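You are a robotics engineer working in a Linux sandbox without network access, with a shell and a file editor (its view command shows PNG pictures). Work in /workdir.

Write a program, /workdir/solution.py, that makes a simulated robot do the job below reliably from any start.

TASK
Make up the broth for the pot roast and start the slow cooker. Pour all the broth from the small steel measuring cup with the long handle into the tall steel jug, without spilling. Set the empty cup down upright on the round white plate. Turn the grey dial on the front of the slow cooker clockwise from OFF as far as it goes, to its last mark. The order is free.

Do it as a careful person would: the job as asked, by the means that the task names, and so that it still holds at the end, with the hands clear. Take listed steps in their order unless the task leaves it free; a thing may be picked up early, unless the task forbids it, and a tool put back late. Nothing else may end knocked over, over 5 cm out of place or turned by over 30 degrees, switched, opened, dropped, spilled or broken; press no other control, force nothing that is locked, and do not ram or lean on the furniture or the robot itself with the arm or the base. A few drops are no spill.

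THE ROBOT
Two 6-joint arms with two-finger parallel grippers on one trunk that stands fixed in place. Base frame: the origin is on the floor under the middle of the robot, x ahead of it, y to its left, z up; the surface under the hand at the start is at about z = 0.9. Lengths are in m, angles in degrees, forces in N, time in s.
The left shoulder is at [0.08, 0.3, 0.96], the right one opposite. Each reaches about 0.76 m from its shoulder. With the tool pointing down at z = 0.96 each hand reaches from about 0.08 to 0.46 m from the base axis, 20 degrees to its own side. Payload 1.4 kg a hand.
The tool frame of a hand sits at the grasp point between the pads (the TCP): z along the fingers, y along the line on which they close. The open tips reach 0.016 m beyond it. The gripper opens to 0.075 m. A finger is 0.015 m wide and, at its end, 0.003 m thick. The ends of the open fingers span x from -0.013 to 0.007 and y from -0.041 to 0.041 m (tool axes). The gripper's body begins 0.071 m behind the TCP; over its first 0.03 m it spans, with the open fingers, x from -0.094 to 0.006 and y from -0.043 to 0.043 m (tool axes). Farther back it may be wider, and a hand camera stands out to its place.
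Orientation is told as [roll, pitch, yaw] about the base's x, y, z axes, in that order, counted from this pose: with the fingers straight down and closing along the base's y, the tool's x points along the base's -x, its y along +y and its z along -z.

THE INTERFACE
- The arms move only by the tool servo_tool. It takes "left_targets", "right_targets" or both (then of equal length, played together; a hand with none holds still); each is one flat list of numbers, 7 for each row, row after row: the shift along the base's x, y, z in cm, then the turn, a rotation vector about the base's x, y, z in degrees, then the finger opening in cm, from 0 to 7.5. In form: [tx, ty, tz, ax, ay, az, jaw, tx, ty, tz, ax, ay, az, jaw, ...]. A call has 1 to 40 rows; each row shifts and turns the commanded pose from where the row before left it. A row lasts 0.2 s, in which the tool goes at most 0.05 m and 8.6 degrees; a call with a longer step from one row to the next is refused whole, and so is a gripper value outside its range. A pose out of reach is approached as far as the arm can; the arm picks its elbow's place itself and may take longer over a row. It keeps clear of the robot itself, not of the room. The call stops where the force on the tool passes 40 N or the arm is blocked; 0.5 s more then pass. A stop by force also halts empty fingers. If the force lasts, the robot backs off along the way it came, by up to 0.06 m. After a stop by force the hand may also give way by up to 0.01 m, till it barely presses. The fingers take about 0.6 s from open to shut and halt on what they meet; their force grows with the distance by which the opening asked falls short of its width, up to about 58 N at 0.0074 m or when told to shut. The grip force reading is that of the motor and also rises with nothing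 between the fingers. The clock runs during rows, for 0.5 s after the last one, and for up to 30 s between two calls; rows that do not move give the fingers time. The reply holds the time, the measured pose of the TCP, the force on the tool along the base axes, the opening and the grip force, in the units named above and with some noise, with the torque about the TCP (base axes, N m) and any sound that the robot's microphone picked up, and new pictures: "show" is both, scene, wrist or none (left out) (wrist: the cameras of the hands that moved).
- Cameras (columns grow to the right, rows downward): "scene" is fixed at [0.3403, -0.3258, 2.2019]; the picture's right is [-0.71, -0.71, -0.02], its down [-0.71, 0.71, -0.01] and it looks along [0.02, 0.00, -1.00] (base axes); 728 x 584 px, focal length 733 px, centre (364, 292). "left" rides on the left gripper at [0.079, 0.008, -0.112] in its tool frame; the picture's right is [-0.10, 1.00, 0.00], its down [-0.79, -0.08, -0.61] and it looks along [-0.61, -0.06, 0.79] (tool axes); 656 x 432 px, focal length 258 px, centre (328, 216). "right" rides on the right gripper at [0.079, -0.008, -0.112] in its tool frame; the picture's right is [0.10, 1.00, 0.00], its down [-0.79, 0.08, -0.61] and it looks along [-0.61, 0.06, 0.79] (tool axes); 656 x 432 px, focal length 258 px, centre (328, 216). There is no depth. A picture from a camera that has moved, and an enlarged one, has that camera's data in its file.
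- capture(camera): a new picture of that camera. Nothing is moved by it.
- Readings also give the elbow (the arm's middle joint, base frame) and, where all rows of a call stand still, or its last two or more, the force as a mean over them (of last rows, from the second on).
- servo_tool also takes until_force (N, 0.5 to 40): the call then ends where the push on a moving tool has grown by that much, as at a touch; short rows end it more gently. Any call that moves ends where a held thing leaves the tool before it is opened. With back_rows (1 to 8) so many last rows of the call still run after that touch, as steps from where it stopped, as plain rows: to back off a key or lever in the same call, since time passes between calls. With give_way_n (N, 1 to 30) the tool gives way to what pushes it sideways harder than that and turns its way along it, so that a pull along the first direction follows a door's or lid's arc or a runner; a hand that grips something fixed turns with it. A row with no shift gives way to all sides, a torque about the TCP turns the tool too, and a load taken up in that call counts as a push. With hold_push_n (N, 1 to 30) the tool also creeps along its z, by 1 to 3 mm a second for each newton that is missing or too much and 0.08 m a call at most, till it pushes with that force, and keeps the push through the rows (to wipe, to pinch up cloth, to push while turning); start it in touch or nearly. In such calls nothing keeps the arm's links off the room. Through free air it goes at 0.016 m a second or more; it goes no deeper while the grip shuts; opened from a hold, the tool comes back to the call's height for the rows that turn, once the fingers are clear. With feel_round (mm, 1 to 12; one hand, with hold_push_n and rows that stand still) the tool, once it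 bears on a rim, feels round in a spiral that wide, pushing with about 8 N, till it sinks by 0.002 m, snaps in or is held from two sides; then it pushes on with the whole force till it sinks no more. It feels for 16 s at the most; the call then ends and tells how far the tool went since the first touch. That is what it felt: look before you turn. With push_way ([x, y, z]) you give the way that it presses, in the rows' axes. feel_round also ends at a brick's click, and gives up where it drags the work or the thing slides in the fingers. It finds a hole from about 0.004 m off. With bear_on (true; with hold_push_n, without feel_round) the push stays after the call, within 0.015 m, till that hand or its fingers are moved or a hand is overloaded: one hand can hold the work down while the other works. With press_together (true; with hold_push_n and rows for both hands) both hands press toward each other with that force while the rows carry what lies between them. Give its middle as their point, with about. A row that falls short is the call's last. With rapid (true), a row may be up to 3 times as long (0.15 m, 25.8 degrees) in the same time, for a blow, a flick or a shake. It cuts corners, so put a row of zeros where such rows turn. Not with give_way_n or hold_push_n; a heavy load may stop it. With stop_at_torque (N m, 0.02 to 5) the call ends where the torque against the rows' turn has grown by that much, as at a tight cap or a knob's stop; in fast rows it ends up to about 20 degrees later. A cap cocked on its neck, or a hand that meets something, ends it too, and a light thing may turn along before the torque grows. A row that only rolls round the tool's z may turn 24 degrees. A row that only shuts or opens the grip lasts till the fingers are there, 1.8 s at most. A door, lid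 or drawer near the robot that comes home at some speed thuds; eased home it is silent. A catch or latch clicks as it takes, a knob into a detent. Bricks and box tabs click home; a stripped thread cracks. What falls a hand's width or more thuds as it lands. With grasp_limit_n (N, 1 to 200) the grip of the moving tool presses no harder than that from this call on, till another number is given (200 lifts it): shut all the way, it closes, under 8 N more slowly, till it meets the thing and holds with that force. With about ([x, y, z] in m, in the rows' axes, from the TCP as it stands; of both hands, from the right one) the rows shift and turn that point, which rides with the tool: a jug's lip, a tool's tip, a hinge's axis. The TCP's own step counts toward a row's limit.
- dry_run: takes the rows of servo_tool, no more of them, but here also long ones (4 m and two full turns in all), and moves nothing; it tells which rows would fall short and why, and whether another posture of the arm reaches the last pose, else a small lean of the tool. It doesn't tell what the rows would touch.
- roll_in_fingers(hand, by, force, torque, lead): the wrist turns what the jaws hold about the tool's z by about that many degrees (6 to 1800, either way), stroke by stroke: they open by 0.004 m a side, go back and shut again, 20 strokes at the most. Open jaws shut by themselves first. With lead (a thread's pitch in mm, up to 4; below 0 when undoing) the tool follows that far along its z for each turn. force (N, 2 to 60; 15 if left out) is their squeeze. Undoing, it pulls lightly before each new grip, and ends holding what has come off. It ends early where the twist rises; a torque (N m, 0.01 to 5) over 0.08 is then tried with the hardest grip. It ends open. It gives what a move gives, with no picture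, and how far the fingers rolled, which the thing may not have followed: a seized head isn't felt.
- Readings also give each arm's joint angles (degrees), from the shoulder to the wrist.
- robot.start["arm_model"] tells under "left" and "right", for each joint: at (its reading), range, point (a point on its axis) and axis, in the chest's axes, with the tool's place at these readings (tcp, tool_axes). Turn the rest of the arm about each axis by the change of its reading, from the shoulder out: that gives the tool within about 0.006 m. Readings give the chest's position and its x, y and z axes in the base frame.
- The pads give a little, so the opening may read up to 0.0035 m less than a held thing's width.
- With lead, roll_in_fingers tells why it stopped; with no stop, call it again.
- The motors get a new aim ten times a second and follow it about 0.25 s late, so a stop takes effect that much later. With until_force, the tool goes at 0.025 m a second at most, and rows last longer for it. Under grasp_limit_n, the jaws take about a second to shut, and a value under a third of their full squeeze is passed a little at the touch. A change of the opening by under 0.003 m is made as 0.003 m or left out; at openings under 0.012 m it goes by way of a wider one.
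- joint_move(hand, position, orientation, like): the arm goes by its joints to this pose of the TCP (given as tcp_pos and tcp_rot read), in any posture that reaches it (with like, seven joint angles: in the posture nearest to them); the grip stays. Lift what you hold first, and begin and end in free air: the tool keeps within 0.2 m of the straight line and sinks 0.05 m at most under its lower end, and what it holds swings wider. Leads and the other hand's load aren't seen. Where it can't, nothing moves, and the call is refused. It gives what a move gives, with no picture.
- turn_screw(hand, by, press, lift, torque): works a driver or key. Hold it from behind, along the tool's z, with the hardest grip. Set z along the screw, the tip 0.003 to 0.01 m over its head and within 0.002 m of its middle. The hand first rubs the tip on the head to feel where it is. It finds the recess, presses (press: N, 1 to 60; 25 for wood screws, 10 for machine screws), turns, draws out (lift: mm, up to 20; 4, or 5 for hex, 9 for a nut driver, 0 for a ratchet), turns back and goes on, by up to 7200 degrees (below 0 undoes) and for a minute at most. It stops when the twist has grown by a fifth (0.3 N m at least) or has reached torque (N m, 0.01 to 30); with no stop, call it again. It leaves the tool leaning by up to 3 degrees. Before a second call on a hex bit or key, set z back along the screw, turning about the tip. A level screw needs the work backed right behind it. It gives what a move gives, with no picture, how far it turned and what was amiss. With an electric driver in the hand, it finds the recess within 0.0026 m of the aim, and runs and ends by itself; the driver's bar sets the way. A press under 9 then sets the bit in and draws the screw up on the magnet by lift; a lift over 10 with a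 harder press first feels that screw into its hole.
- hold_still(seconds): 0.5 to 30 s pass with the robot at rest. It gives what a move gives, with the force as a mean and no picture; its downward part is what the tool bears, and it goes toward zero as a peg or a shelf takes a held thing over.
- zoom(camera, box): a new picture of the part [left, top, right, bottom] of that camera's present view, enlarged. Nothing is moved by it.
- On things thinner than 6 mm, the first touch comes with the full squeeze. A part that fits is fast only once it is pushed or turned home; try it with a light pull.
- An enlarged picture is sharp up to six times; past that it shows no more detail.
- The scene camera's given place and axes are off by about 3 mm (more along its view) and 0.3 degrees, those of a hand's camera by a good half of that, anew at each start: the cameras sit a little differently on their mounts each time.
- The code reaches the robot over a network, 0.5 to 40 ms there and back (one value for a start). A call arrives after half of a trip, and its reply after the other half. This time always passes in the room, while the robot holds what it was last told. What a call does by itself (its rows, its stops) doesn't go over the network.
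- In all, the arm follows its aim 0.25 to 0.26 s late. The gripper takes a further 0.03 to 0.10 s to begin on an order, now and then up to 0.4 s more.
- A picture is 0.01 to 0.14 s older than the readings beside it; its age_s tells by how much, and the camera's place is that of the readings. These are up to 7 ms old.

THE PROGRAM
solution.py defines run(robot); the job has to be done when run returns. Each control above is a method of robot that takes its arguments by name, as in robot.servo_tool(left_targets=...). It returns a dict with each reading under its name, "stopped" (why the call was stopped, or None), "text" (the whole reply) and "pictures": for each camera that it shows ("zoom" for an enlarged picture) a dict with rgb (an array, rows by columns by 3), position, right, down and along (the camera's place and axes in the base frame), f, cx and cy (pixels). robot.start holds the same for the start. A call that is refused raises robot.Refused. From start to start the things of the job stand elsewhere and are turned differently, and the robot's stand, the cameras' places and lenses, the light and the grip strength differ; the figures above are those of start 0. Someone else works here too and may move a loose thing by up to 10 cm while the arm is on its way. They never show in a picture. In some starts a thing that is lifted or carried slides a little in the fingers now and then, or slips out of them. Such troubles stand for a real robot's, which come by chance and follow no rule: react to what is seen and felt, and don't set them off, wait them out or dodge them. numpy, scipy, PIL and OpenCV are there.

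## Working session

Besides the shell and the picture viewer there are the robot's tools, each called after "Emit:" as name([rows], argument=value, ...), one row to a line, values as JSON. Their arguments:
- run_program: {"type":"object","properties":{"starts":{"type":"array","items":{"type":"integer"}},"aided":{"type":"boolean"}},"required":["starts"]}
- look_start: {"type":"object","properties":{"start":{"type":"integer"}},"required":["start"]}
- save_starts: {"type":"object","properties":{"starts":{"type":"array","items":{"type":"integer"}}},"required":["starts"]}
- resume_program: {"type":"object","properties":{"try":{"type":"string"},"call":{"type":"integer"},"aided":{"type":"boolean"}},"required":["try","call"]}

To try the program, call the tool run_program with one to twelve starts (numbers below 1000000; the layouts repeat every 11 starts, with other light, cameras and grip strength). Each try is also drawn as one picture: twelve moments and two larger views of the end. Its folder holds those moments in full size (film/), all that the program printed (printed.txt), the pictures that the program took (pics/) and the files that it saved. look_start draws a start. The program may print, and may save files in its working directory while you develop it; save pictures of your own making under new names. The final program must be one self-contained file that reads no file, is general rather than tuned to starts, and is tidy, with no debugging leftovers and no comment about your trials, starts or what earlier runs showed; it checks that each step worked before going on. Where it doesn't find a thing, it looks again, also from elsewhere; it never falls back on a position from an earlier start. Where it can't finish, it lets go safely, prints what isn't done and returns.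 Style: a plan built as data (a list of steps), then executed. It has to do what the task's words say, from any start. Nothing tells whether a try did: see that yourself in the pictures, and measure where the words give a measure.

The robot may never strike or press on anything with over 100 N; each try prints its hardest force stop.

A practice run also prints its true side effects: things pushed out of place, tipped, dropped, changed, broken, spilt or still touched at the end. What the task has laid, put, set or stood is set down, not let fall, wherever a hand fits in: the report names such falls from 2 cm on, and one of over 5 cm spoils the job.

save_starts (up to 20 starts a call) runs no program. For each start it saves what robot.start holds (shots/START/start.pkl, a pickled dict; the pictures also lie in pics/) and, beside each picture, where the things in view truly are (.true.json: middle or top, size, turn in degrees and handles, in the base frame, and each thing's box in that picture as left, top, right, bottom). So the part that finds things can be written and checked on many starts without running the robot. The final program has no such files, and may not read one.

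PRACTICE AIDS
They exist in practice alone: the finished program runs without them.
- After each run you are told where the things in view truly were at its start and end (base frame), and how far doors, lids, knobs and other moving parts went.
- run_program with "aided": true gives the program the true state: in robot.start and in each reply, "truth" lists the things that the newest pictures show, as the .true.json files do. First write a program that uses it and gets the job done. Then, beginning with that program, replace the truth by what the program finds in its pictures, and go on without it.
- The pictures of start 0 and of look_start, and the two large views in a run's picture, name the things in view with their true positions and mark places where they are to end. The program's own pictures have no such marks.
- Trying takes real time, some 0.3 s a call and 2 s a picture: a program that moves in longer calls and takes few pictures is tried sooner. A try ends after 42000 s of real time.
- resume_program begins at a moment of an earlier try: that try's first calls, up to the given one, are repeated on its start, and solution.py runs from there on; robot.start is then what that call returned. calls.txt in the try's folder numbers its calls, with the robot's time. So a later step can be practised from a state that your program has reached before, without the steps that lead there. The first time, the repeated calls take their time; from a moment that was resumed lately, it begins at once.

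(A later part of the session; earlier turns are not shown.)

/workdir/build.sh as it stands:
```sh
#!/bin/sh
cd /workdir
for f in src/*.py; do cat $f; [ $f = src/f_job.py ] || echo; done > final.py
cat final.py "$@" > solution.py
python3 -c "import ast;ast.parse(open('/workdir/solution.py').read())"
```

```bash
cd /workdir && cat src/f_job.py
```

```text
# ---------------------------------------------------------------------------- the job

FINDERS = {'cooker': find_cooker, 'jug': find_jug, 'cup': find_cup, 'plate': find_plate}
OUTLINES = {'cooker': PANEL, 'jug': JUG_OUTLINE, 'cup': CUP_OUTLINE}
HELD_GAPS = {'jug': (0.0008, 0.016), 'cup': (-1, 0.008)}
JAWS = {'jug': JUG_JAW, 'cup': CUP_JAW}


def around(point, reach):
    return dict(low=point[:2] - reach, high=point[:2] + reach)


@dataclass(frozen=True)
class Load:
    """A thing in a hand, with the tool's pose on it."""
    name: str
    arm: Arm
    grip: Pose


class Cook:
    def __init__(self, robot):
        self.robot = robot
        self.arms = {side: Arm(robot, side) for side in SIDES}
        self.overview = View(robot.start['pictures']['scene'])
        self.scene = {}
        self.load = None
        self.homes = {}
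        self.poured = False

    # ------------------------------------------------------------------------ looking

    def view(self, camera, picture):
        arm = self.arms.get(camera)
        return View(picture, arm.pose @ arm.reading.inverse()) if arm else View(picture)

    def capture(self, camera):
        return self.view(camera, self.robot.capture(camera=camera)['pictures'][camera])

    def zoom(self, camera, view, point, reach):
        return self.view(camera, self.robot.zoom(camera=camera, box=view.box(point, reach))['pictures']['zoom'])

    def close_up(self, point, reach):
        return self.zoom('scene', self.overview, point, reach)

    def views(self, name):
        """Pictures to search, with the area to search in them, from the handiest on."""
        if name in self.scene:
            yield self.close_up(self.scene[name].p, 0.2), around(self.scene[name].p, 0.16)
        yield self.capture('scene'), {}
        idle = [arm for arm in self.arms.values() if not (self.load and self.load.arm is arm)]
        for rank in (1, 2):
            for arm in idle:
                self.park(arm, rank)
            yield self.capture('scene'), {}
        for arm, swing in itertools.product(idle, (0.0, 40.0, -25.0, 75.0)):
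            azimuth = SIDES[arm.side] * swing
            self.travel(arm, Pose(SWIVEL[arm.side] + 0.38 * heading(azimuth) + 0.28 * Z,
                                  tool_axes(60.0, azimuth, 90.0 * SIDES[arm.side])))
            view = self.capture(arm.side)
            self.park(arm)
            yield view, {}

    def locate(self, name):
        for view, area in self.views(name):
            found = FINDERS[name](view, **area)
            if found:
                self.scene[name] = found[0]
                return found[0]
        raise Trouble(f'the {name} is not to be seen')

    def sight(self, arm, name, spot):
        """Let the hand's camera show how the hand stands to a spot on a thing."""
        thing, view = self.scene[name], self.capture(arm.side)
        if name == 'cooker':
            view = self.zoom(arm.side, view, thing.carry(-0.04 * Y[None])[0], 0.1)
        found = sight(view, OUTLINES[name], thing, arm.pose.p)
        if not found:
            raise Trouble(f'the {name} is not where it was')
        arm.learn(found[0] @ Pose(spot), thing @ Pose(spot))
        return view, found[0]

    def line_up(self, name, cup):
        """How far the held cup truly is from this pose, measured against the jug or the plate under it."""
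        view = self.close_up((cup.p + self.scene[name].p) / 2, 0.17)
        found = FINDERS[name](view, **around(self.scene[name].p, 0.16))
        if not found or np.linalg.norm(found[0].p - self.scene[name].p) > 0.012:
            return None
        seen = find_rim(view, cup.p)
        return flat(seen[0].p - cup.p - found[0].p + self.scene[name].p) if seen else np.zeros(3)

    # ------------------------------------------------------------------------ moving and handling

    def travel(self, arm, goal, jaw=None):
        if self.load and self.load.arm is arm:
            grip = self.load.grip
            load = np.column_stack([grip.inverse().carry(CUP_BALLS[:, :3]), CUP_BALLS[:, 3]])
            arm.follow(plan_route(without(self.scene, 'cup'), arm.side, arm.goal, goal, arm.gap, load), STEADY)
        else:
            arm.start_afresh()
            arm.jaw = arm.jaw if jaw is None else jaw
            arm.follow(plan_route(self.scene, arm.side, arm.goal, goal, arm.jaw), BRISK)

    def park(self, arm, rank=0):
        goal = plan_park(self.scene, self.overview, arm.side, rank)
        if np.linalg.norm(goal.p - arm.pose.p) > 0.04:
            self.travel(arm, goal)

    def take(self, name, arm, grip):
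        self.homes.setdefault(name, self.scene[name])
        arm.grip(0.0)
        arm.start_afresh()
        self.load = Load(name, arm, grip)
        self.check_grip()

    def holding(self):
        low, high = HELD_GAPS[self.load.name]
        return low < self.load.arm.gap < high

    def check_grip(self):
        if not self.holding():
            raise Trouble(f'the {self.load.name} is not in the fingers')

    def put_down(self, pose):
        self.check_grip()
        tool = pose @ self.load.grip
        self.load.arm.set_down(dipped(tool) if self.load.name == 'cup' else tool)
        self.scene[self.load.name] = pose
        self.let_go()

    def let_go(self):
        name, arm, self.load = self.load.name, self.load.arm, None
        arm.grip(JAWS[name])
        arm.start_afresh()
        if name == 'cup':
            clear = arm.goal.shifted(0.004 * Z - 0.06 * unit(flat(arm.goal.R[:, 2])))
        else:
            clear = raised(arm.goal, 0.045)
        arm.follow([clear], GENTLE)
        arm.follow([raised(clear, 0.04)], STEADY)
        self.park(arm)

    def move_jug(self, place):
        plan = safest(plan_jug_move(self.scene, place), 'move the jug')
        arm, tool = self.arms[plan.side], self.scene['jug'] @ plan.grip
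        self.travel(arm, withdrawn(raised(tool, 0.01)), JUG_JAW)
        self.sight(arm, 'jug', plan.grip.p)
        arm.reach(raised(tool, 0.042), STEADY, tries=1)
        arm.reach(tool)
        self.take('jug', arm, self.scene['jug'].inverse() @ arm.pose)
        way = raised(plan.path, JUG_LIFT) @ self.load.grip
        arm.reach(way[0], tries=4)
        self.check_grip()
        arm.follow([way[k] for k in (5, 11, 17)], (0.06, 10.0))
        self.put_down(plan.path[-1])
        if np.linalg.norm(self.locate('jug').p - place) > 0.03:
            raise Trouble('the jug is not where it was to go')

    def lift_cup(self, plan):
        arm, tool = self.arms[plan.side], self.scene['cup'] @ plan.grip
        above, before, at = cup_approach(tool)
        self.travel(arm, plan_look(self.scene, arm.side, at.R), CUP_JAW)
        self.sight(arm, 'cup', plan.grip.p)
        arm.follow([Pose(flat(above.p) + arm.goal.p[2] * Z, at.R), raised(before, 0.02)], STEADY)
        arm.reach(raised(before, 0.01), tries=1)
        arm.reach(before, tries=2)
        arm.reach(at, tries=2)
        self.take('cup', arm, plan.grip)
        arm.follow([raised(at, 0.012)])
        arm.reach(raised(tool, 0.035))
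        self.check_grip()

    def fetch_cup(self):
        """Take the cup by its handle, after swinging that round to where a hand can take it."""
        for _ in range(6):
            cup = self.locate('cup')
            plan = plan_fetch(self.scene, not self.poured)
            if abs(wrap(plan.path.yaw - cup.yaw)) < 1:
                return self.lift_cup(plan)
            self.swing_handle(plan_stroke(self.scene, plan.path.yaw))
        raise Trouble("the cup's handle does not come round")

    def swing_handle(self, stroke):
        arm, cup = self.arms[stroke.side], self.scene['cup']
        azimuth = facing(arm.side, cup.p)
        self.travel(arm, plan_look(self.scene, arm.side, tool_axes(84.0, azimuth, 90.0)), CUP_JAW)
        self.sight(arm, 'cup', 0.1 * X)
        tools = stroke.path
        arm.jaw = 0.0
        self.travel(arm, withdrawn(tools[0]))
        arm.reach(tools[0].shifted(0.012 * Z - 0.02 * tools[0].R[:, 2]), tries=2)
        arm.reach(tools[0], tries=2)
        for k in range(1, len(tools.p)):
            arm.reach(tools[k], tries=1)
        arm.follow([arm.goal.shifted(0.012 * unit(tools.p[-2] - tools.p[-1])), withdrawn(arm.goal)])
        self.park(arm)

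    def rest_cup(self):
        arm, grip = self.load.arm, self.load.grip
        cup = plan_rest(self.scene, arm.side, grip, not self.poured).path
        self.travel(arm, raised(cup, 0.035) @ grip)
        self.put_down(cup)

    def recover(self):
        """Set down what is held, and take the hands away."""
        if self.load and not self.holding():
            self.let_go()
        elif self.load and self.load.name == 'cup':
            self.load.arm.reach(raised(self.load.arm.goal, 0.02))
            self.rest_cup()
        elif self.load:
            under = flat((self.load.arm.pose @ self.load.grip.inverse()).p)
            self.put_down(Pose(under + (COUNTER + JUG_H) * Z, self.scene['jug'].R))
        for arm in self.arms.values():
            if arm.pose.p[2] < 1.06:
                if arm.jaw == 0.0 and arm.gap > 0.003:
                    arm.grip(DIAL_JAW)
                arm.start_afresh()
                arm.follow([withdrawn(arm.goal)])
            self.park(arm)

    # ------------------------------------------------------------------------ the steps

    def raise_hands(self):
        for arm in self.arms.values():
            arm.start_afresh()
            arm.follow([Pose(arm.goal.p + (1.05 - arm.goal.p[2]) * Z, tool_axes(25.0, facing(arm.side, arm.goal.p)))], BRISK)
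            self.park(arm)

    def survey(self):
        self.overview = self.capture('scene')
        for name, finder in FINDERS.items():
            found = finder(self.overview)
            if found:
                self.scene[name] = found[0]
            self.locate(name)
        self.scene['dial'] = self.scene['cooker']
        self.clear_hands()

    def make_room(self):
        self.locate('jug')
        place = plan_room(self.scene, self.overview)
        if place is not None:
            self.move_jug(place)

    def turn_dial(self):
        plan = plan_dial(self.scene)
        arm = self.arms[plan.side]
        self.travel(arm, plan.path[0] @ plan.grip, DIAL_JAW)
        angle = dial_angle(*self.sight(arm, 'cooker', np.zeros(3)))[0]

        def tool(at, away=0.0):
            return on_dial(self.scene['cooker'], at) @ Pose(-away * X) @ plan.grip

        arm.follow([tool(at, HOVER) for at in np.linspace(DIAL_OFF, angle, 6)], STEADY)
        arm.reach(tool(angle, 0.024), tries=2)
        arm.reach(tool(angle), tries=2)
        arm.grip(0.0, DIAL_SQUEEZE)
        if not 0.006 < arm.gap < 0.02:
            raise Trouble("the dial's rib is not between the fingers")
        arm.follow([tool(at) for at in np.linspace(angle, DIAL_LAST + DIAL_OVERTURN, 28)], (0.05, 30.0), pause=2)
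        arm.follow([tool(DIAL_LAST + 3)])
        arm.grip(DIAL_JAW)
        arm.follow([tool(DIAL_LAST, HOVER)])
        angle = dial_angle(*self.sight(arm, 'cooker', np.zeros(3)))[0]
        self.park(arm)
        if angle < DIAL_LAST - 12:
            raise Trouble('the dial is short of its last mark')

    def return_jug(self):
        if 'jug' in self.homes and np.linalg.norm(self.locate('jug').p - self.homes['jug'].p) > 0.02:
            self.move_jug(self.homes['jug'].p)

    def pour(self):
        self.locate('jug')
        self.locate('plate')
        self.fetch_cup()
        arm, grip = self.load.arm, self.load.grip
        for _ in range(4):
            cups = safest([plan_pour(self.scene, arm.side, grip)], 'pour').path
            self.travel(arm, cups[0] @ grip)
            arm.reach(arm.goal)
            self.check_grip()
            off = self.line_up('jug', arm.pose @ grip.inverse())
            if off is None:
                self.locate('jug')
                continue
            tools = cups.shifted(-off) @ grip
            arm.reach(tools[0])
            arm.follow([tools[k] for k in range(1, 29)], (0.1, 40.0), pause=8)
            arm.follow([tools[k] for k in range(26, -1, -2)], (0.12, 42.0), pause=3)
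            cup = (arm.pose @ grip.inverse()).shifted(off)
            view = self.close_up(cup.p, 0.12)
            seen = find_rim(view, cup.p)
            if is_broth(view.colours((seen[0] if seen else cup).carry(disc(0.7 * CUP_R)))).mean() < 0.3:
                self.poured = True
                return
        raise Trouble('there is still broth in the cup')

    def serve(self):
        for _ in range(5):
            if not self.load:
                self.fetch_cup()
            arm, grip = self.load.arm, self.load.grip
            self.locate('plate')
            plan = plan_serve(self.scene, arm.side, grip)
            if plan.risk > TOO_RISKY:
                self.rest_cup()
                continue
            self.travel(arm, raised(plan.path, 0.035) @ grip)
            arm.reach(arm.goal, tries=2)
            off = self.line_up('plate', arm.pose @ grip.inverse())
            if off is not None:
                self.put_down(plan.path.shifted(-off))
                if np.linalg.norm(flat(self.locate('cup').p - self.locate('plate').p)) < 0.03:
                    return
        raise Trouble('the cup does not stand on the plate')

    def clear_hands(self):
        for arm in self.arms.values():
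            self.park(arm)


# ---------------------------------------------------------------------------- the plan

@dataclass(frozen=True)
class Step:
    goal: str
    action: callable
    needs: tuple = ()
    tries: int = 4


PLAN = [
    Step('raise the hands', Cook.raise_hands),
    Step('find the cooker, jug, cup and plate', Cook.survey, tries=2),
    Step('pour the broth into the jug', Cook.pour, (Cook.survey,)),
    Step('set the empty cup on the plate', Cook.serve, (Cook.pour,)),
    Step('make room in front of the dial', Cook.make_room, (Cook.survey,), tries=6),
    Step('turn the dial to its last mark', Cook.turn_dial, (Cook.survey,)),
    Step('put the jug back', Cook.return_jug, (Cook.survey,), tries=6),
    Step('take the hands clear', Cook.clear_hands),
]


def attempt(cook, step):
    """Carry a step out, again after any trouble. Tells whether it worked."""
    for _ in range(step.tries):
        for action in (step.action, Cook.recover):
            try:
                action(cook)
            except (Trouble, cook.robot.Refused) as trouble:
                print(f'Trying to {step.goal}: {trouble}.')
            else:
                if action is step.action:
                    return True
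    return False


def run(robot):
    cook, done = Cook(robot), []
    for step in PLAN:
        if all(need in done for need in step.needs) and attempt(cook, step):
            done.append(step.action)
        else:
            print(f'Not done: {step.goal}.')
```

```bash
cd /workdir && cat dev/trace.py dev/tr.sh dev/fake.py dev/probe.py dev/m1.py dev/m2.py dev/sv.py dev/mont.py
```

```text
# ======================= development trace (not part of the final program)
import pickle, functools
np.set_printoptions(suppress=True, precision=3, linewidth=200)
_T = {'n': 0, 'truth': {}, 'time': 0, 'cook': None}
_LOG = open('trace.txt', 'w')
def log(*a):
    print(f"{_T['time']:6.1f}", *a, file=_LOG, flush=True)
class Spy:
    def __init__(s, r): s.r = r; s.start = r.start; s.Refused = r.Refused; s.calls = 0
    def __getattr__(s, name):
        def call(**kw):
            rep = getattr(s.r, name)(**kw); s.calls += 1
            _T['time'] = rep.get('time', _T['time'])
            for t in rep.get('truth') or []: _T['truth'][t['name']] = t
            if name in ('capture', 'zoom'):
                pic = rep['pictures']['zoom' if name == 'zoom' else kw['camera']]; _T['n'] += 1
                c = _T['cook']; f = f"p{_T['n']:02d}_{kw['camera'][0]}{'z' if name == 'zoom' else ''}"
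                a = c.arms.get(kw['camera']); K = a and a.pose @ a.reading.inverse()
                pickle.dump(dict(pic=pic, fix=K and (np.array(K.p), np.array(K.R)), truth=rep.get('truth'), scene={k: (np.array(v.p), np.array(v.R)) for k, v in c.scene.items()},
                                 tcp={k: (np.array(a.pose.p), np.array(a.pose.R)) for k, a in c.arms.items()},
                                 load=c.load and (c.load.name, c.load.arm.side, np.array(c.load.grip.p), np.array(c.load.grip.R))), open(f + '.pkl', 'wb'))
                cv2.imwrite(f + '.jpg', pic['rgb'][..., ::-1])
                tr = {t['name']: t for t in rep.get('truth') or []}
                log('   pic', f, '#', s.calls, *[f"{n.split()[-1]} {tr[n].get('now') if 'dial' in n else (tr[n]['centre'], tr[n].get('yaw'), tr[n].get('tilt'))}" for n in ('measuring cup', 'steel jug', 'heat dial') if n in tr])
            else:
                odd = [l for l in rep['text'].split('\n') if not l.startswith(('time:', 'left_', 'right_', 'chest', 'left joints allow', 'right joints allow'))]
                side = 'left' if 'left_targets' in kw else 'right'
                a = _T['cook'].arms[side]; a.read(rep); m = difference(a.goal, a.pose)
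                log('   ', side[0], '#', s.calls, len(kw.get(side + '_targets', [])) // 7, a.pose.p, 'err', (m[:3] * 1000).round(), m[3:].round(1), 'gap', a.gap, rep[side + '_grasp_force'], 'F', rep[side + '_ft_force'], rep[side + '_ft_torque'], rep['stopped'] or '', *odd)
            return rep
        return call
def _wrap(owner, name, show=None):
    f = owner[name] if isinstance(owner, dict) else getattr(owner, name)
    @functools.wraps(f)
    def g(*a, **k):
        if show is None: log(name, *[x for x in a if isinstance(x, (str, int, float))])
        try: r = f(*a, **k)
        except Trouble as e: log('  TROUBLE', name, e); raise
        if show: log('  ', name, show(r, *a))
        return r
    if isinstance(owner, dict): owner[name] = g
    else: setattr(owner, name, g)
def _found(r, *a): return r and f"{r[0].p} yaw {r[0].yaw:.0f} merit {r[1]:.2f}"
def _opt(r, *a): return f"{r.side} risk {r.risk:.2f} cost {r.cost:.2f}" + (f" lean {np.degrees(np.arccos(-r.grip.R[2, 2])):.0f} at {r.grip.p}" if r.grip is not None else '')
for _n in FINDERS: _wrap(FINDERS, _n, _found)
_wrap(globals(), 'find_rim', _found)
_wrap(globals(), 'sight', lambda r, v, o, T, tcp: r and f"merit {r[1]:.2f} shift {(r[0].p - T.p) * 1000} turn {rotvec(r[0].R @ T.R.T).round(1)}")
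_wrap(globals(), 'dial_angle', lambda r, *a: np.round(r, 2))
_wrap(globals(), 'safest', lambda r, o, what: what + ': ' + _opt(r))
_wrap(Cook, 'line_up', lambda r, *a: r)
for _n in ('lift_cup', 'move_jug', 'put_down', 'let_go', 'swing_handle', 'rest_cup', 'recover', 'park', 'locate', 'travel'): _wrap(Cook, _n)
_wrap(Arm, 'learn', lambda r, s, *a: f'{s.bias[:6].round(1)} {(s.bias[6:] * 1000).round()}')
_attempt = attempt
def attempt(cook, step):
    log('STEP', step.goal); return _attempt(cook, step)
_init = Cook.__init__
def _init2(self, robot):
    _init(self, robot); _T['cook'] = self
Cook.__init__ = _init2
_run = run
def run(robot):
    _run(Spy(robot))
#!/bin/sh
# tr.sh run_dir from to : condensed trace
sed -n "/$2/,/${3:-ZZZZ}/p" runs/$1/trace.txt | grep -v -E ' (park|travel)( [0-9.]*)?$' | sed 's/ jug (\[[^)]*)//; s/ dial [-0-9.]*$//; s/ F \[[^]]*\] \[[^]]*\]//; s/  */ /g' | cut -c1-140
"""Offline run of the whole plan with ideal arms and true poses, to test the planners."""
import sys,time,pickle,io,contextlib;sys.path.insert(0,'/workdir/dev')
from col import layout
import glob
for f in sorted(glob.glob('/workdir/src/*.py')): exec(open(f).read())
np.set_printoptions(suppress=True,precision=3,linewidth=160)
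def scene_of(i):
    L=layout(i%11);ck=upright(L['piv'],bearing(L['ax']))
    return dict(cooker=ck,dial=ck,jug=upright(np.r_[L['jug'][:2],1.027],bearing(L['jdir'])),cup=upright(np.r_[L['cup'][:2],.951],bearing(L['hdir'])),plate=upright(np.r_[L['plate'][:2],.92]))
W={}
class FakeRobot:
    class Refused(Exception): pass
    def __init__(s,i): s.start=pickle.load(open(f'/workdir/shots/{i}/start.pkl','rb'))
def note(x): W['notes'].append(x)
def send(self,moves,pace=GENTLE,pause=0,**o):
    for m in moves:
        self.reading=self.reading.moved(m)
        W['time']+=.2*np.ceil(max(np.linalg.norm(m[:3])/pace[0],np.linalg.norm(m[3:])/pace[1],1e-6)/.2)
        a,slack,_=posture(self.side,self.reading);sp=np.minimum(a-JOINT_LOW,JOINT_HIGH-a)
        if slack<-.003 or sp.min()<-2: W['bad'].add(f"{W['what']}:{'slack' if slack<-.003 else 'q%d'%(sp.argmin()+1)}")
    W['time']+=.5+.2*pause
    self.gap=self.jaw or W['gap']
Arm.send=send
Arm.set_down=lambda s,g:s.reach(g)
Cook.capture=lambda s,c:s.overview
Cook.close_up=lambda s,p,r:s.overview
def locate(s,n): s.scene[n]=W['S'][n];return s.scene[n]
Cook.locate=locate
Cook.sight=lambda s,a,n,p:(None,s.scene[n])
Cook.line_up=lambda s,*a:np.zeros(3)
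for n in FINDERS: FINDERS[n]=lambda v,**k:None
find_rim=lambda *a:None
is_broth=lambda c:np.zeros(len(c),bool)
clutter=lambda *a:0.
def dial_angle(v,c): W['dial']=-W['dial'];return W['dial'],2.
def wrapm(name,before=None,after=None):
    f=getattr(Cook,name)
    def g(s,*a,**k):
        W['what']=name
        if before: before(s,*a)
        r=f(s,*a,**k)
        if after: after(s,*a)
        return r
    setattr(Cook,name,g)
lean_of=lambda R: round(float(np.degrees(np.arccos(-R[2,2]))))
def b_take(s,name,arm,grip): W['gap']={'jug':.005,'cup':.002}[name]
wrapm('take',b_take)
wrapm('lift_cup',lambda s,plan:note(f"cup:{plan.side[0]} r{plan.risk:.2f} c{plan.cost:.2f} phi{abs(wrap(bearing(plan.grip.R[:,2])-180)):.0f}"))
wrapm('move_jug',lambda s,place:note(f"jug>{s.scene['cooker'].inverse().carry(place[None])[0,:2].round(2)}"+('' if s.overview.sees(Pose(place).carry(JUG_RIM[:,0])).all() else 'HIDDEN')))
_ps=plan_serve
def plan_serve(*a): r=_ps(*a);W['sr']=r.risk;return r
def b_put(s,pose): W['S'][s.load.name]=pose
wrapm('put_down',b_put)
def a_swing(s,st):
    cup=W['S']['cup'];a=bearing(st.path.p-cup.p);sense=np.sign(wrap(a[-1]-a[-2]))
    tool=st.path[-1];mid=(tool@finger_pusher(tool.R).inverse()).p
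    new=bearing(mid-cup.p)+sense*14
    note(f"swing:{st.side[0]} r{st.risk:.2f} {cup.yaw:.0f}>{wrap(new):.0f}");W['S']['cup']=upright(cup.p,new)
wrapm('swing_handle',None,a_swing)
wrapm('rest_cup',lambda s:note('rest'))
wrapm('travel');wrapm('let_go')
_pd=plan_dial
def plan_dial(S): W['gap']=.011;return _pd(S)
_pp=safest
def safest(o,what):
    r=_pp(o,what)
    if what in('pour','move the jug'): note(f'{what[:4]}:{r.side[0]} r{r.risk:.2f}')
    if what=='reach the dial': W['dr']=r.risk
    return r
def trial(i,S):
    W.update(S=dict(S),time=0,notes=[],bad=set(),dial=60.,gap=0,what='',dr=0);t=time.time();out=io.StringIO()
    with contextlib.redirect_stdout(out): run(FakeRobot(i))
    msgs=list(dict.fromkeys(out.getvalue().splitlines()))
    print(i,' | '.join(W['notes'][:12]),f"serve r{W.get('sr',0):.2f} dial r{W['dr']:.2f} T{W['time']:.0f} cpu{time.time()-t:.0f}",W['bad'] or '',*['\n     !! '+m for m in msgs],flush=True)
    return not any(m.startswith('Not done') for m in msgs)
if __name__=='__main__':
    for i in map(int,sys.argv[1:] or range(11)): trial(i,scene_of(i))

PLAN[:] = [s for s in PLAN if s.action in (Cook.raise_hands, Cook.survey, Cook.pour)]
DATA = []
def probe(tag, arm):
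    r = _T['cook'].robot.r
    rep = r.capture(camera='scene')
    h = r.hold_still(seconds=0.5)
    hand = r.capture(camera=arm.side)
    DATA.append(dict(tag=tag, side=arm.side, q=h[arm.side + '_joint angles'], p=h[arm.side + '_tcp_pos'], rot=h[arm.side + '_tcp_rot'], truth=rep['truth'], pic=hand['pictures'][arm.side], hand_truth=hand['truth'], F=h[arm.side + '_ft_force'], model=r.start['arm_model']))
    pickle.dump(DATA, open('probe.pkl', 'wb'))
_follow = Arm.follow
def follow(self, poses, pace=GENTLE, pause=0):
    if pause == 8:
        probe('over', self)
        for k in range(0, len(poses), 7):
            _follow(self, poses[k:k + 7], pace); probe('tip', self)
    else:
        _follow(self, poses, pace, pause)
        if pause == 3:
            probe('back', self)
            g = _T['cook'].load.grip; c = self.goal @ g.inverse()
            for dp, dy, roll in (((0, 0, .04), 30, 0), ((0, 0, .04), -30, 0), ((0, 0, .05), 0, 60), ((0, 0, .05), 0, -60), ((0, 0, .04), 0, 0)):
                to = Pose(c.p + dp, turn(Z, dy) @ c.R @ turn(X, roll)) @ g
                try: _follow(self, between(self.goal, to, SWIVEL[self.side]), STEADY)
                except Trouble: pass
                probe('more', self)
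Arm.follow = follow
_grip = Arm.grip
def grip(self, *a):
    _grip(self, *a); probe('grip', self)
Arm.grip = grip
_pick = Cook.pick_up
def pick_up(self, *a):
    _pick(self, *a); probe('lift', self.load.arm)
Cook.pick_up = pick_up
import sys,pickle,glob
for f in sorted(glob.glob('/workdir/src/*.py')): exec(open(f).read())
np.set_printoptions(suppress=True,precision=1,linewidth=160)
def fk(q,side,model):
    m=model[side];p=np.array(m['tcp'],float);R=np.array(m['tool_axes'],float).T
    J=m['joints']
    for j,a in reversed(list(zip(J,q))):
        T=turn(unit(np.array(j['axis'],float)),np.float64(a-j['at']));o=np.array(j['point']);p=o+T@(p-o);R=T@R
    return Pose(p+[0,0,.96],R)
def read(d): return Pose(np.array(d['p']),Rotation.from_euler('xyz',d['rot'],degrees=True).as_matrix()@FINGERS_DOWN)
PTS=np.array([[.0435,0,-.0255],[.09,0,0.]])
def cup_of(d):
    t=[t for t in d['truth'] if t['name']=='measuring cup'];return t[0] if t else None
if __name__=='__main__':
  for run in sys.argv[1:]:
    D=[d for d in pickle.load(open(f'/workdir/runs/{run}/probe.pkl','rb'))]
    k=max(i for i,d in enumerate(D) if d['tag']=='lift');print(run)
    t=cup_of(D[k-1]);C=upright(np.zeros(3),t['yaw']);C=C.shifted(np.array(t['centre'])-C.carry(PTS)[0]);print(C.carry(PTS)[1]*1000-np.array(t['handles'][0])*1000)
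    g=read(D[k-1]).inverse()@C
    for d in D[k-1:]:
        t=cup_of(d)
        if not t: continue
        P=read(d)@g;e=(np.array([t['centre'],t['handles'][0]])-P.carry(PTS))*1000
        print(d['tag'].ljust(5),np.round(d['q']).astype(int),'true-toolmodel',e[0],e[1],'tilt',t['tilt'],round(np.degrees(np.arccos(P.R[2,2]))),'yaw',t['yaw'],round(P.yaw))
exec(open('/workdir/dev/m1.py').read().split("if __name__")[0])
def axes_at(q,side,model):
    """joint axes and points in the base frame"""
    m=model[side];J=[dict(at=a,point=p,axis=x) for a,p,x in zip(m['at'],m['point'],m['axis'])];A=[];P=[];T=Pose(np.array([0,0,.96]))
    for j,a in zip(J,q):
        ax=np.array(j['axis'],float);o=np.array(j['point'],float)
        A.append(T.R@ax);P.append(T.carry(o[None])[0]);R=turn(ax,np.float64(a-j['at']));T=T@Pose(o-R@o,R)
    k=[0,1,3,4,5,6];return np.array(A)[k],np.array(P)[k]
def biased(d,dq):
    A,P=axes_at(d['q'],d['side'],d['model']);T=read(d)
    for a,o,x in reversed(list(zip(A,P,dq))):
        R=turn(a,np.float64(x));T=Pose(o-R@o,R)@T
    return T
PTS=np.array([[.0435,0,-.0255],[.0915,0,-.0015]])
if __name__=='__main__':
 for run in sys.argv[1:]:
    D=[d for d in pickle.load(open(f'/workdir/runs/{run}/probe.pkl','rb'))]
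    k=max(i for i,d in enumerate(D) if d['tag']=='lift');print(run)
    t=cup_of(D[k-1]);C=upright(np.zeros(3),t['yaw']);C=C.shifted(np.array(t['centre'])-C.carry(PTS)[0])
    def model(x,d):
        g=biased(D[k-1],x[:6]).inverse()@C
        return biased(d,x[:6])@g@Pose(x[6:9]/1000,from_rotvec(x[9:12]))
    def res(x,show=False):
        r=[]
        for d in D[k:]:
            t=cup_of(d);P=model(x,d);e=(np.array([t['centre'],t['handles'][0]])-P.carry(PTS))*1000
            dt=t['tilt']-np.degrees(np.arccos(P.R[2,2]));dy=wrap(t['yaw']-P.yaw)
            r+=[*e.ravel(),dt,dy]
            if show: print(d['tag'].ljust(5),e[0],e[1],round(dt),round(dy))
        return np.r_[r,x[:6]/3,x[6:12]/5]
    x=optimize.least_squares(res,np.zeros(12)).x;res(x,True);print('dq',x[:6],'droop',x[6:])
    g=C.inverse()@biased(D[k-1],x[:6]);print('true tcp in cup',g.p*1000,'read',(C.inverse()@read(D[k-1])).p*1000)
"""Draw sight results: sv.py name file.pkl ..."""
import sys,pickle,glob
for f in sorted(glob.glob('/workdir/src/*.py')): exec(open(f).read())
np.set_printoptions(suppress=True,precision=1,linewidth=160)
def draw(im,view,outline,pose,col,k,org):
    for a,b in view.project(pose.carry(outline.reshape(-1,3))).reshape(-1,2,2):
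        cv2.line(im,tuple(((a-org)*k).astype(int)),tuple(((b-org)*k).astype(int)),col,1,cv2.LINE_AA)
if __name__=='__main__':
  name=sys.argv[1];ims=[]
  for f in sys.argv[2:]:
    d=pickle.load(open(f,'rb'));view=View(d['pic'],Pose(*d['fix'])) if d.get('fix') else View(d['pic']);T=Pose(*d['scene'][name]);side='left' if f.split('_')[-1][0]=='l' else 'right'
    r=sight(view,OUTLINES[name],T,d['tcp'][side][0])
    c=view.project(T.carry(OUTLINES[name].reshape(-1,3))).mean(0);h=int(.085*view.scale(T.p))+25;org=c-h;k=400/(2*h)
    M=np.array([[k,0,-org[0]*k+.5*k-.5],[0,k,-org[1]*k+.5*k-.5]]);im=cv2.warpAffine(view.rgb,M,(400,400),flags=cv2.INTER_CUBIC)
    raw=im.copy()
    draw(im,view,OUTLINES[name],T,(255,0,0),k,org)
    if r: draw(im,view,OUTLINES[name],r[0],(0,255,0),k,org);print(f,round(r[1],2),(r[0].p-T.p)*1000,rotvec(r[0].R@T.R.T))
    ims.append(np.vstack([raw,im]))
  cv2.imwrite('/workdir/m.png',np.hstack(ims)[...,::-1])
import sys
from PIL import Image,ImageDraw
def mont(files,out,cols=3,w=640,h=480):
    rows=(len(files)+cols-1)//cols
    W=Image.new('RGB',(w*cols,h*rows))
    for i,f in enumerate(files):
        im=Image.open(f).convert('RGB') if isinstance(f,str) else Image.fromarray(f)
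        s=min(w/im.width,h/im.height); im=im.resize((int(im.width*s),int(im.height*s)),Image.LANCZOS)
        if isinstance(f,str): ImageDraw.Draw(im).text((3,3),f[-34:],fill=(255,255,0))
        W.paste(im,(w*(i%cols),h*(i//cols)))
    W.save(out)
if __name__=='__main__':
    c,w,h=map(int,sys.argv[1:4]); mont(sys.argv[4:],'/workdir/m.png',c,w,h)
```

```bash
cd /workdir && ./build.sh dev/trace.py && wc -l solution.py
```

```text
1389 solution.py
```

Emit:
run_program(starts=[6,2], aided=true)

```text
start 6: the program ran to its end; ended at 192 s after 121 calls; force stops 0; side effects: none; picture: runs/018_start6/film.png
truly, at the start (base frame, m): measuring cup middle [0.517, 0.063, 0.926], turned 175.0 degrees; steel jug middle [0.48, -0.133, 0.964], turned 52.0 degrees; side plate middle [0.461, 0.28, 0.91], turned -90.0 degrees; heat dial middle [0.686, -0.205, 0.972], turned to -60.0 degrees (shut -60.0, open 60.0); top drawer unit drawer middle [0.612, 0.362, 0.779], slid to 0.0 (shut 0.0, open 0.475); red potato middle [0.654, 0.385, 0.939], turned -45.0 degrees; clear key middle [0.695, -0.308, 0.963], slid to -0.0 (shut 0.0, open 0.002); timer key middle [0.695, -0.269, 0.963], slid to -0.0 (shut 0.0, open 0.002); bay leaf middle [0.666, 0.135, 0.905], turned -86.0 degrees; right pantry cupboard door middle [0.414, -0.399, 0.511], turned to 0.0 degrees (shut 0.0, open 108.0); second drawer unit drawer middle [0.612, 0.362, 0.635], slid to 0.0 (shut 0.0, open 0.475); red potato middle [0.669, 0.482, 0.939], turned -61.0 degrees; herb dish middle [0.681, 0.135, 0.909], turned -90.0 degrees; bay leaf middle [0.695, 0.135, 0.905], turned -95.0 degrees; kitchen timer middle [0.731, 0.26, 0.917], turned -78.0 degrees; dial middle [0.731, 0.26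, 0.948], turned to 0.0 degrees (shut 0.0, open 355.0)
truly, at the end (base frame, m): measuring cup middle [0.425, 0.262, 0.932], turned -156.0 degrees; steel jug middle [0.475, -0.14, 0.964], turned 44.0 degrees; side plate middle [0.46, 0.281, 0.91], turned -89.0 degrees; heat dial middle [0.686, -0.205, 0.972], turned to 60.0 degrees (shut -60.0, open 60.0)
truly, parts that move: heat dial turns from -60 (shut) to 60 (open) degrees: -60 at the start, -60 to 60 on the way, 60 at the end; top drawer unit drawer slides from 0 (shut) to 475 (open) mm: 0 at the start, 0 to 0 on the way, 0 at the end; clear key slides from 0 (shut) to 2 (open) mm: -0 at the start, -0 to -0 on the way, -0 at the end; timer key slides from 0 (shut) to 2 (open) mm: -0 at the start, -0 to -0 on the way, -0 at the end; right pantry cupboard door turns from 0 (shut) to 108 (open) degrees: 0 at the start, 0 to 0 on the way, 0 at the end; second drawer unit drawer slides from 0 (shut) to 475 (open) mm: 0 at the start, 0 to 0 on the way, 0 at the end; dial turns from 0 (shut) to 355 (open) degrees: 0 at the start, 0 to 0 on the way, 0 at the end; left pantry cupboard door turns from 0 (shut) to 108 (open) degrees: 0 at the start, 0 to 0 on the way, 0 at the end

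start 2: the program ran to its end; ended at 213 s after 137 calls; force stops 0; side effects: none; picture: runs/018_start2/film.png
truly, at the start (base frame, m): measuring cup middle [0.471, 0.08, 0.926], turned 174.0 degrees; steel jug middle [0.54, -0.195, 0.964], turned 56.0 degrees; side plate middle [0.46, 0.28, 0.91], turned -90.0 degrees; heat dial middle [0.686, -0.205, 0.972], turned to -60.0 degrees (shut -60.0, open 60.0); top drawer unit drawer middle [0.612, 0.362, 0.779], slid to 0.0 (shut 0.0, open 0.475); bay leaf middle [0.665, 0.135, 0.905], turned -86.0 degrees; herb dish middle [0.68, 0.135, 0.909], turned -90.0 degrees; right pantry cupboard door middle [0.414, -0.399, 0.511], turned to 0.0 degrees (shut 0.0, open 108.0); bay leaf middle [0.694, 0.135, 0.905], turned -95.0 degrees; second drawer unit drawer middle [0.612, 0.362, 0.635], slid to 0.0 (shut 0.0, open 0.475); kitchen timer middle [0.73, 0.26, 0.917], turned -78.0 degrees; dial middle [0.73, 0.26, 0.948], turned to 0.0 degrees (shut 0.0, open 355.0); left pantry cupboard door middle [0.414, -0.101, 0.511], turned to 0.0 degrees (shut 0.0, open 108.0)
truly, at the end (base frame, m): measuring cup middle [0.419, 0.269, 0.932], turned -165.0 degrees; steel jug middle [0.545, -0.204, 0.964], turned 58.0 degrees; side plate middle [0.46, 0.28, 0.91], turned -90.0 degrees; heat dial middle [0.686, -0.205, 0.972], turned to 60.0 degrees (shut -60.0, open 60.0)
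truly, parts that move: heat dial turns from -60 (shut) to 60 (open) degrees: -60 at the start, -60 to 60 on the way, 60 at the end; top drawer unit drawer slides from 0 (shut) to 475 (open) mm: 0 at the start, 0 to 0 on the way, 0 at the end; right pantry cupboard door turns from 0 (shut) to 108 (open) degrees: 0 at the start, 0 to 0 on the way, 0 at the end; second drawer unit drawer slides from 0 (shut) to 475 (open) mm: 0 at the start, 0 to 0 on the way, 0 at the end; dial turns from 0 (shut) to 355 (open) degrees: 0 at the start, 0 to 0 on the way, 0 at the end; left pantry cupboard door turns from 0 (shut) to 108 (open) degrees: 0 at the start, 0 to 0 on the way, 0 at the end; timer key slides from 0 (shut) to 2 (open) mm: -0 at the start, -0 to -0 on the way, -0 at the end; clear key slides from 0 (shut) to 2 (open) mm: -0 at the start, -0 to -0 on the way, -0 at the end
Trying to put the jug back: the right arm was stopped: stopped in row 7 (right hand): the held thing left the tool; the commanded pose is now the measured one.
```

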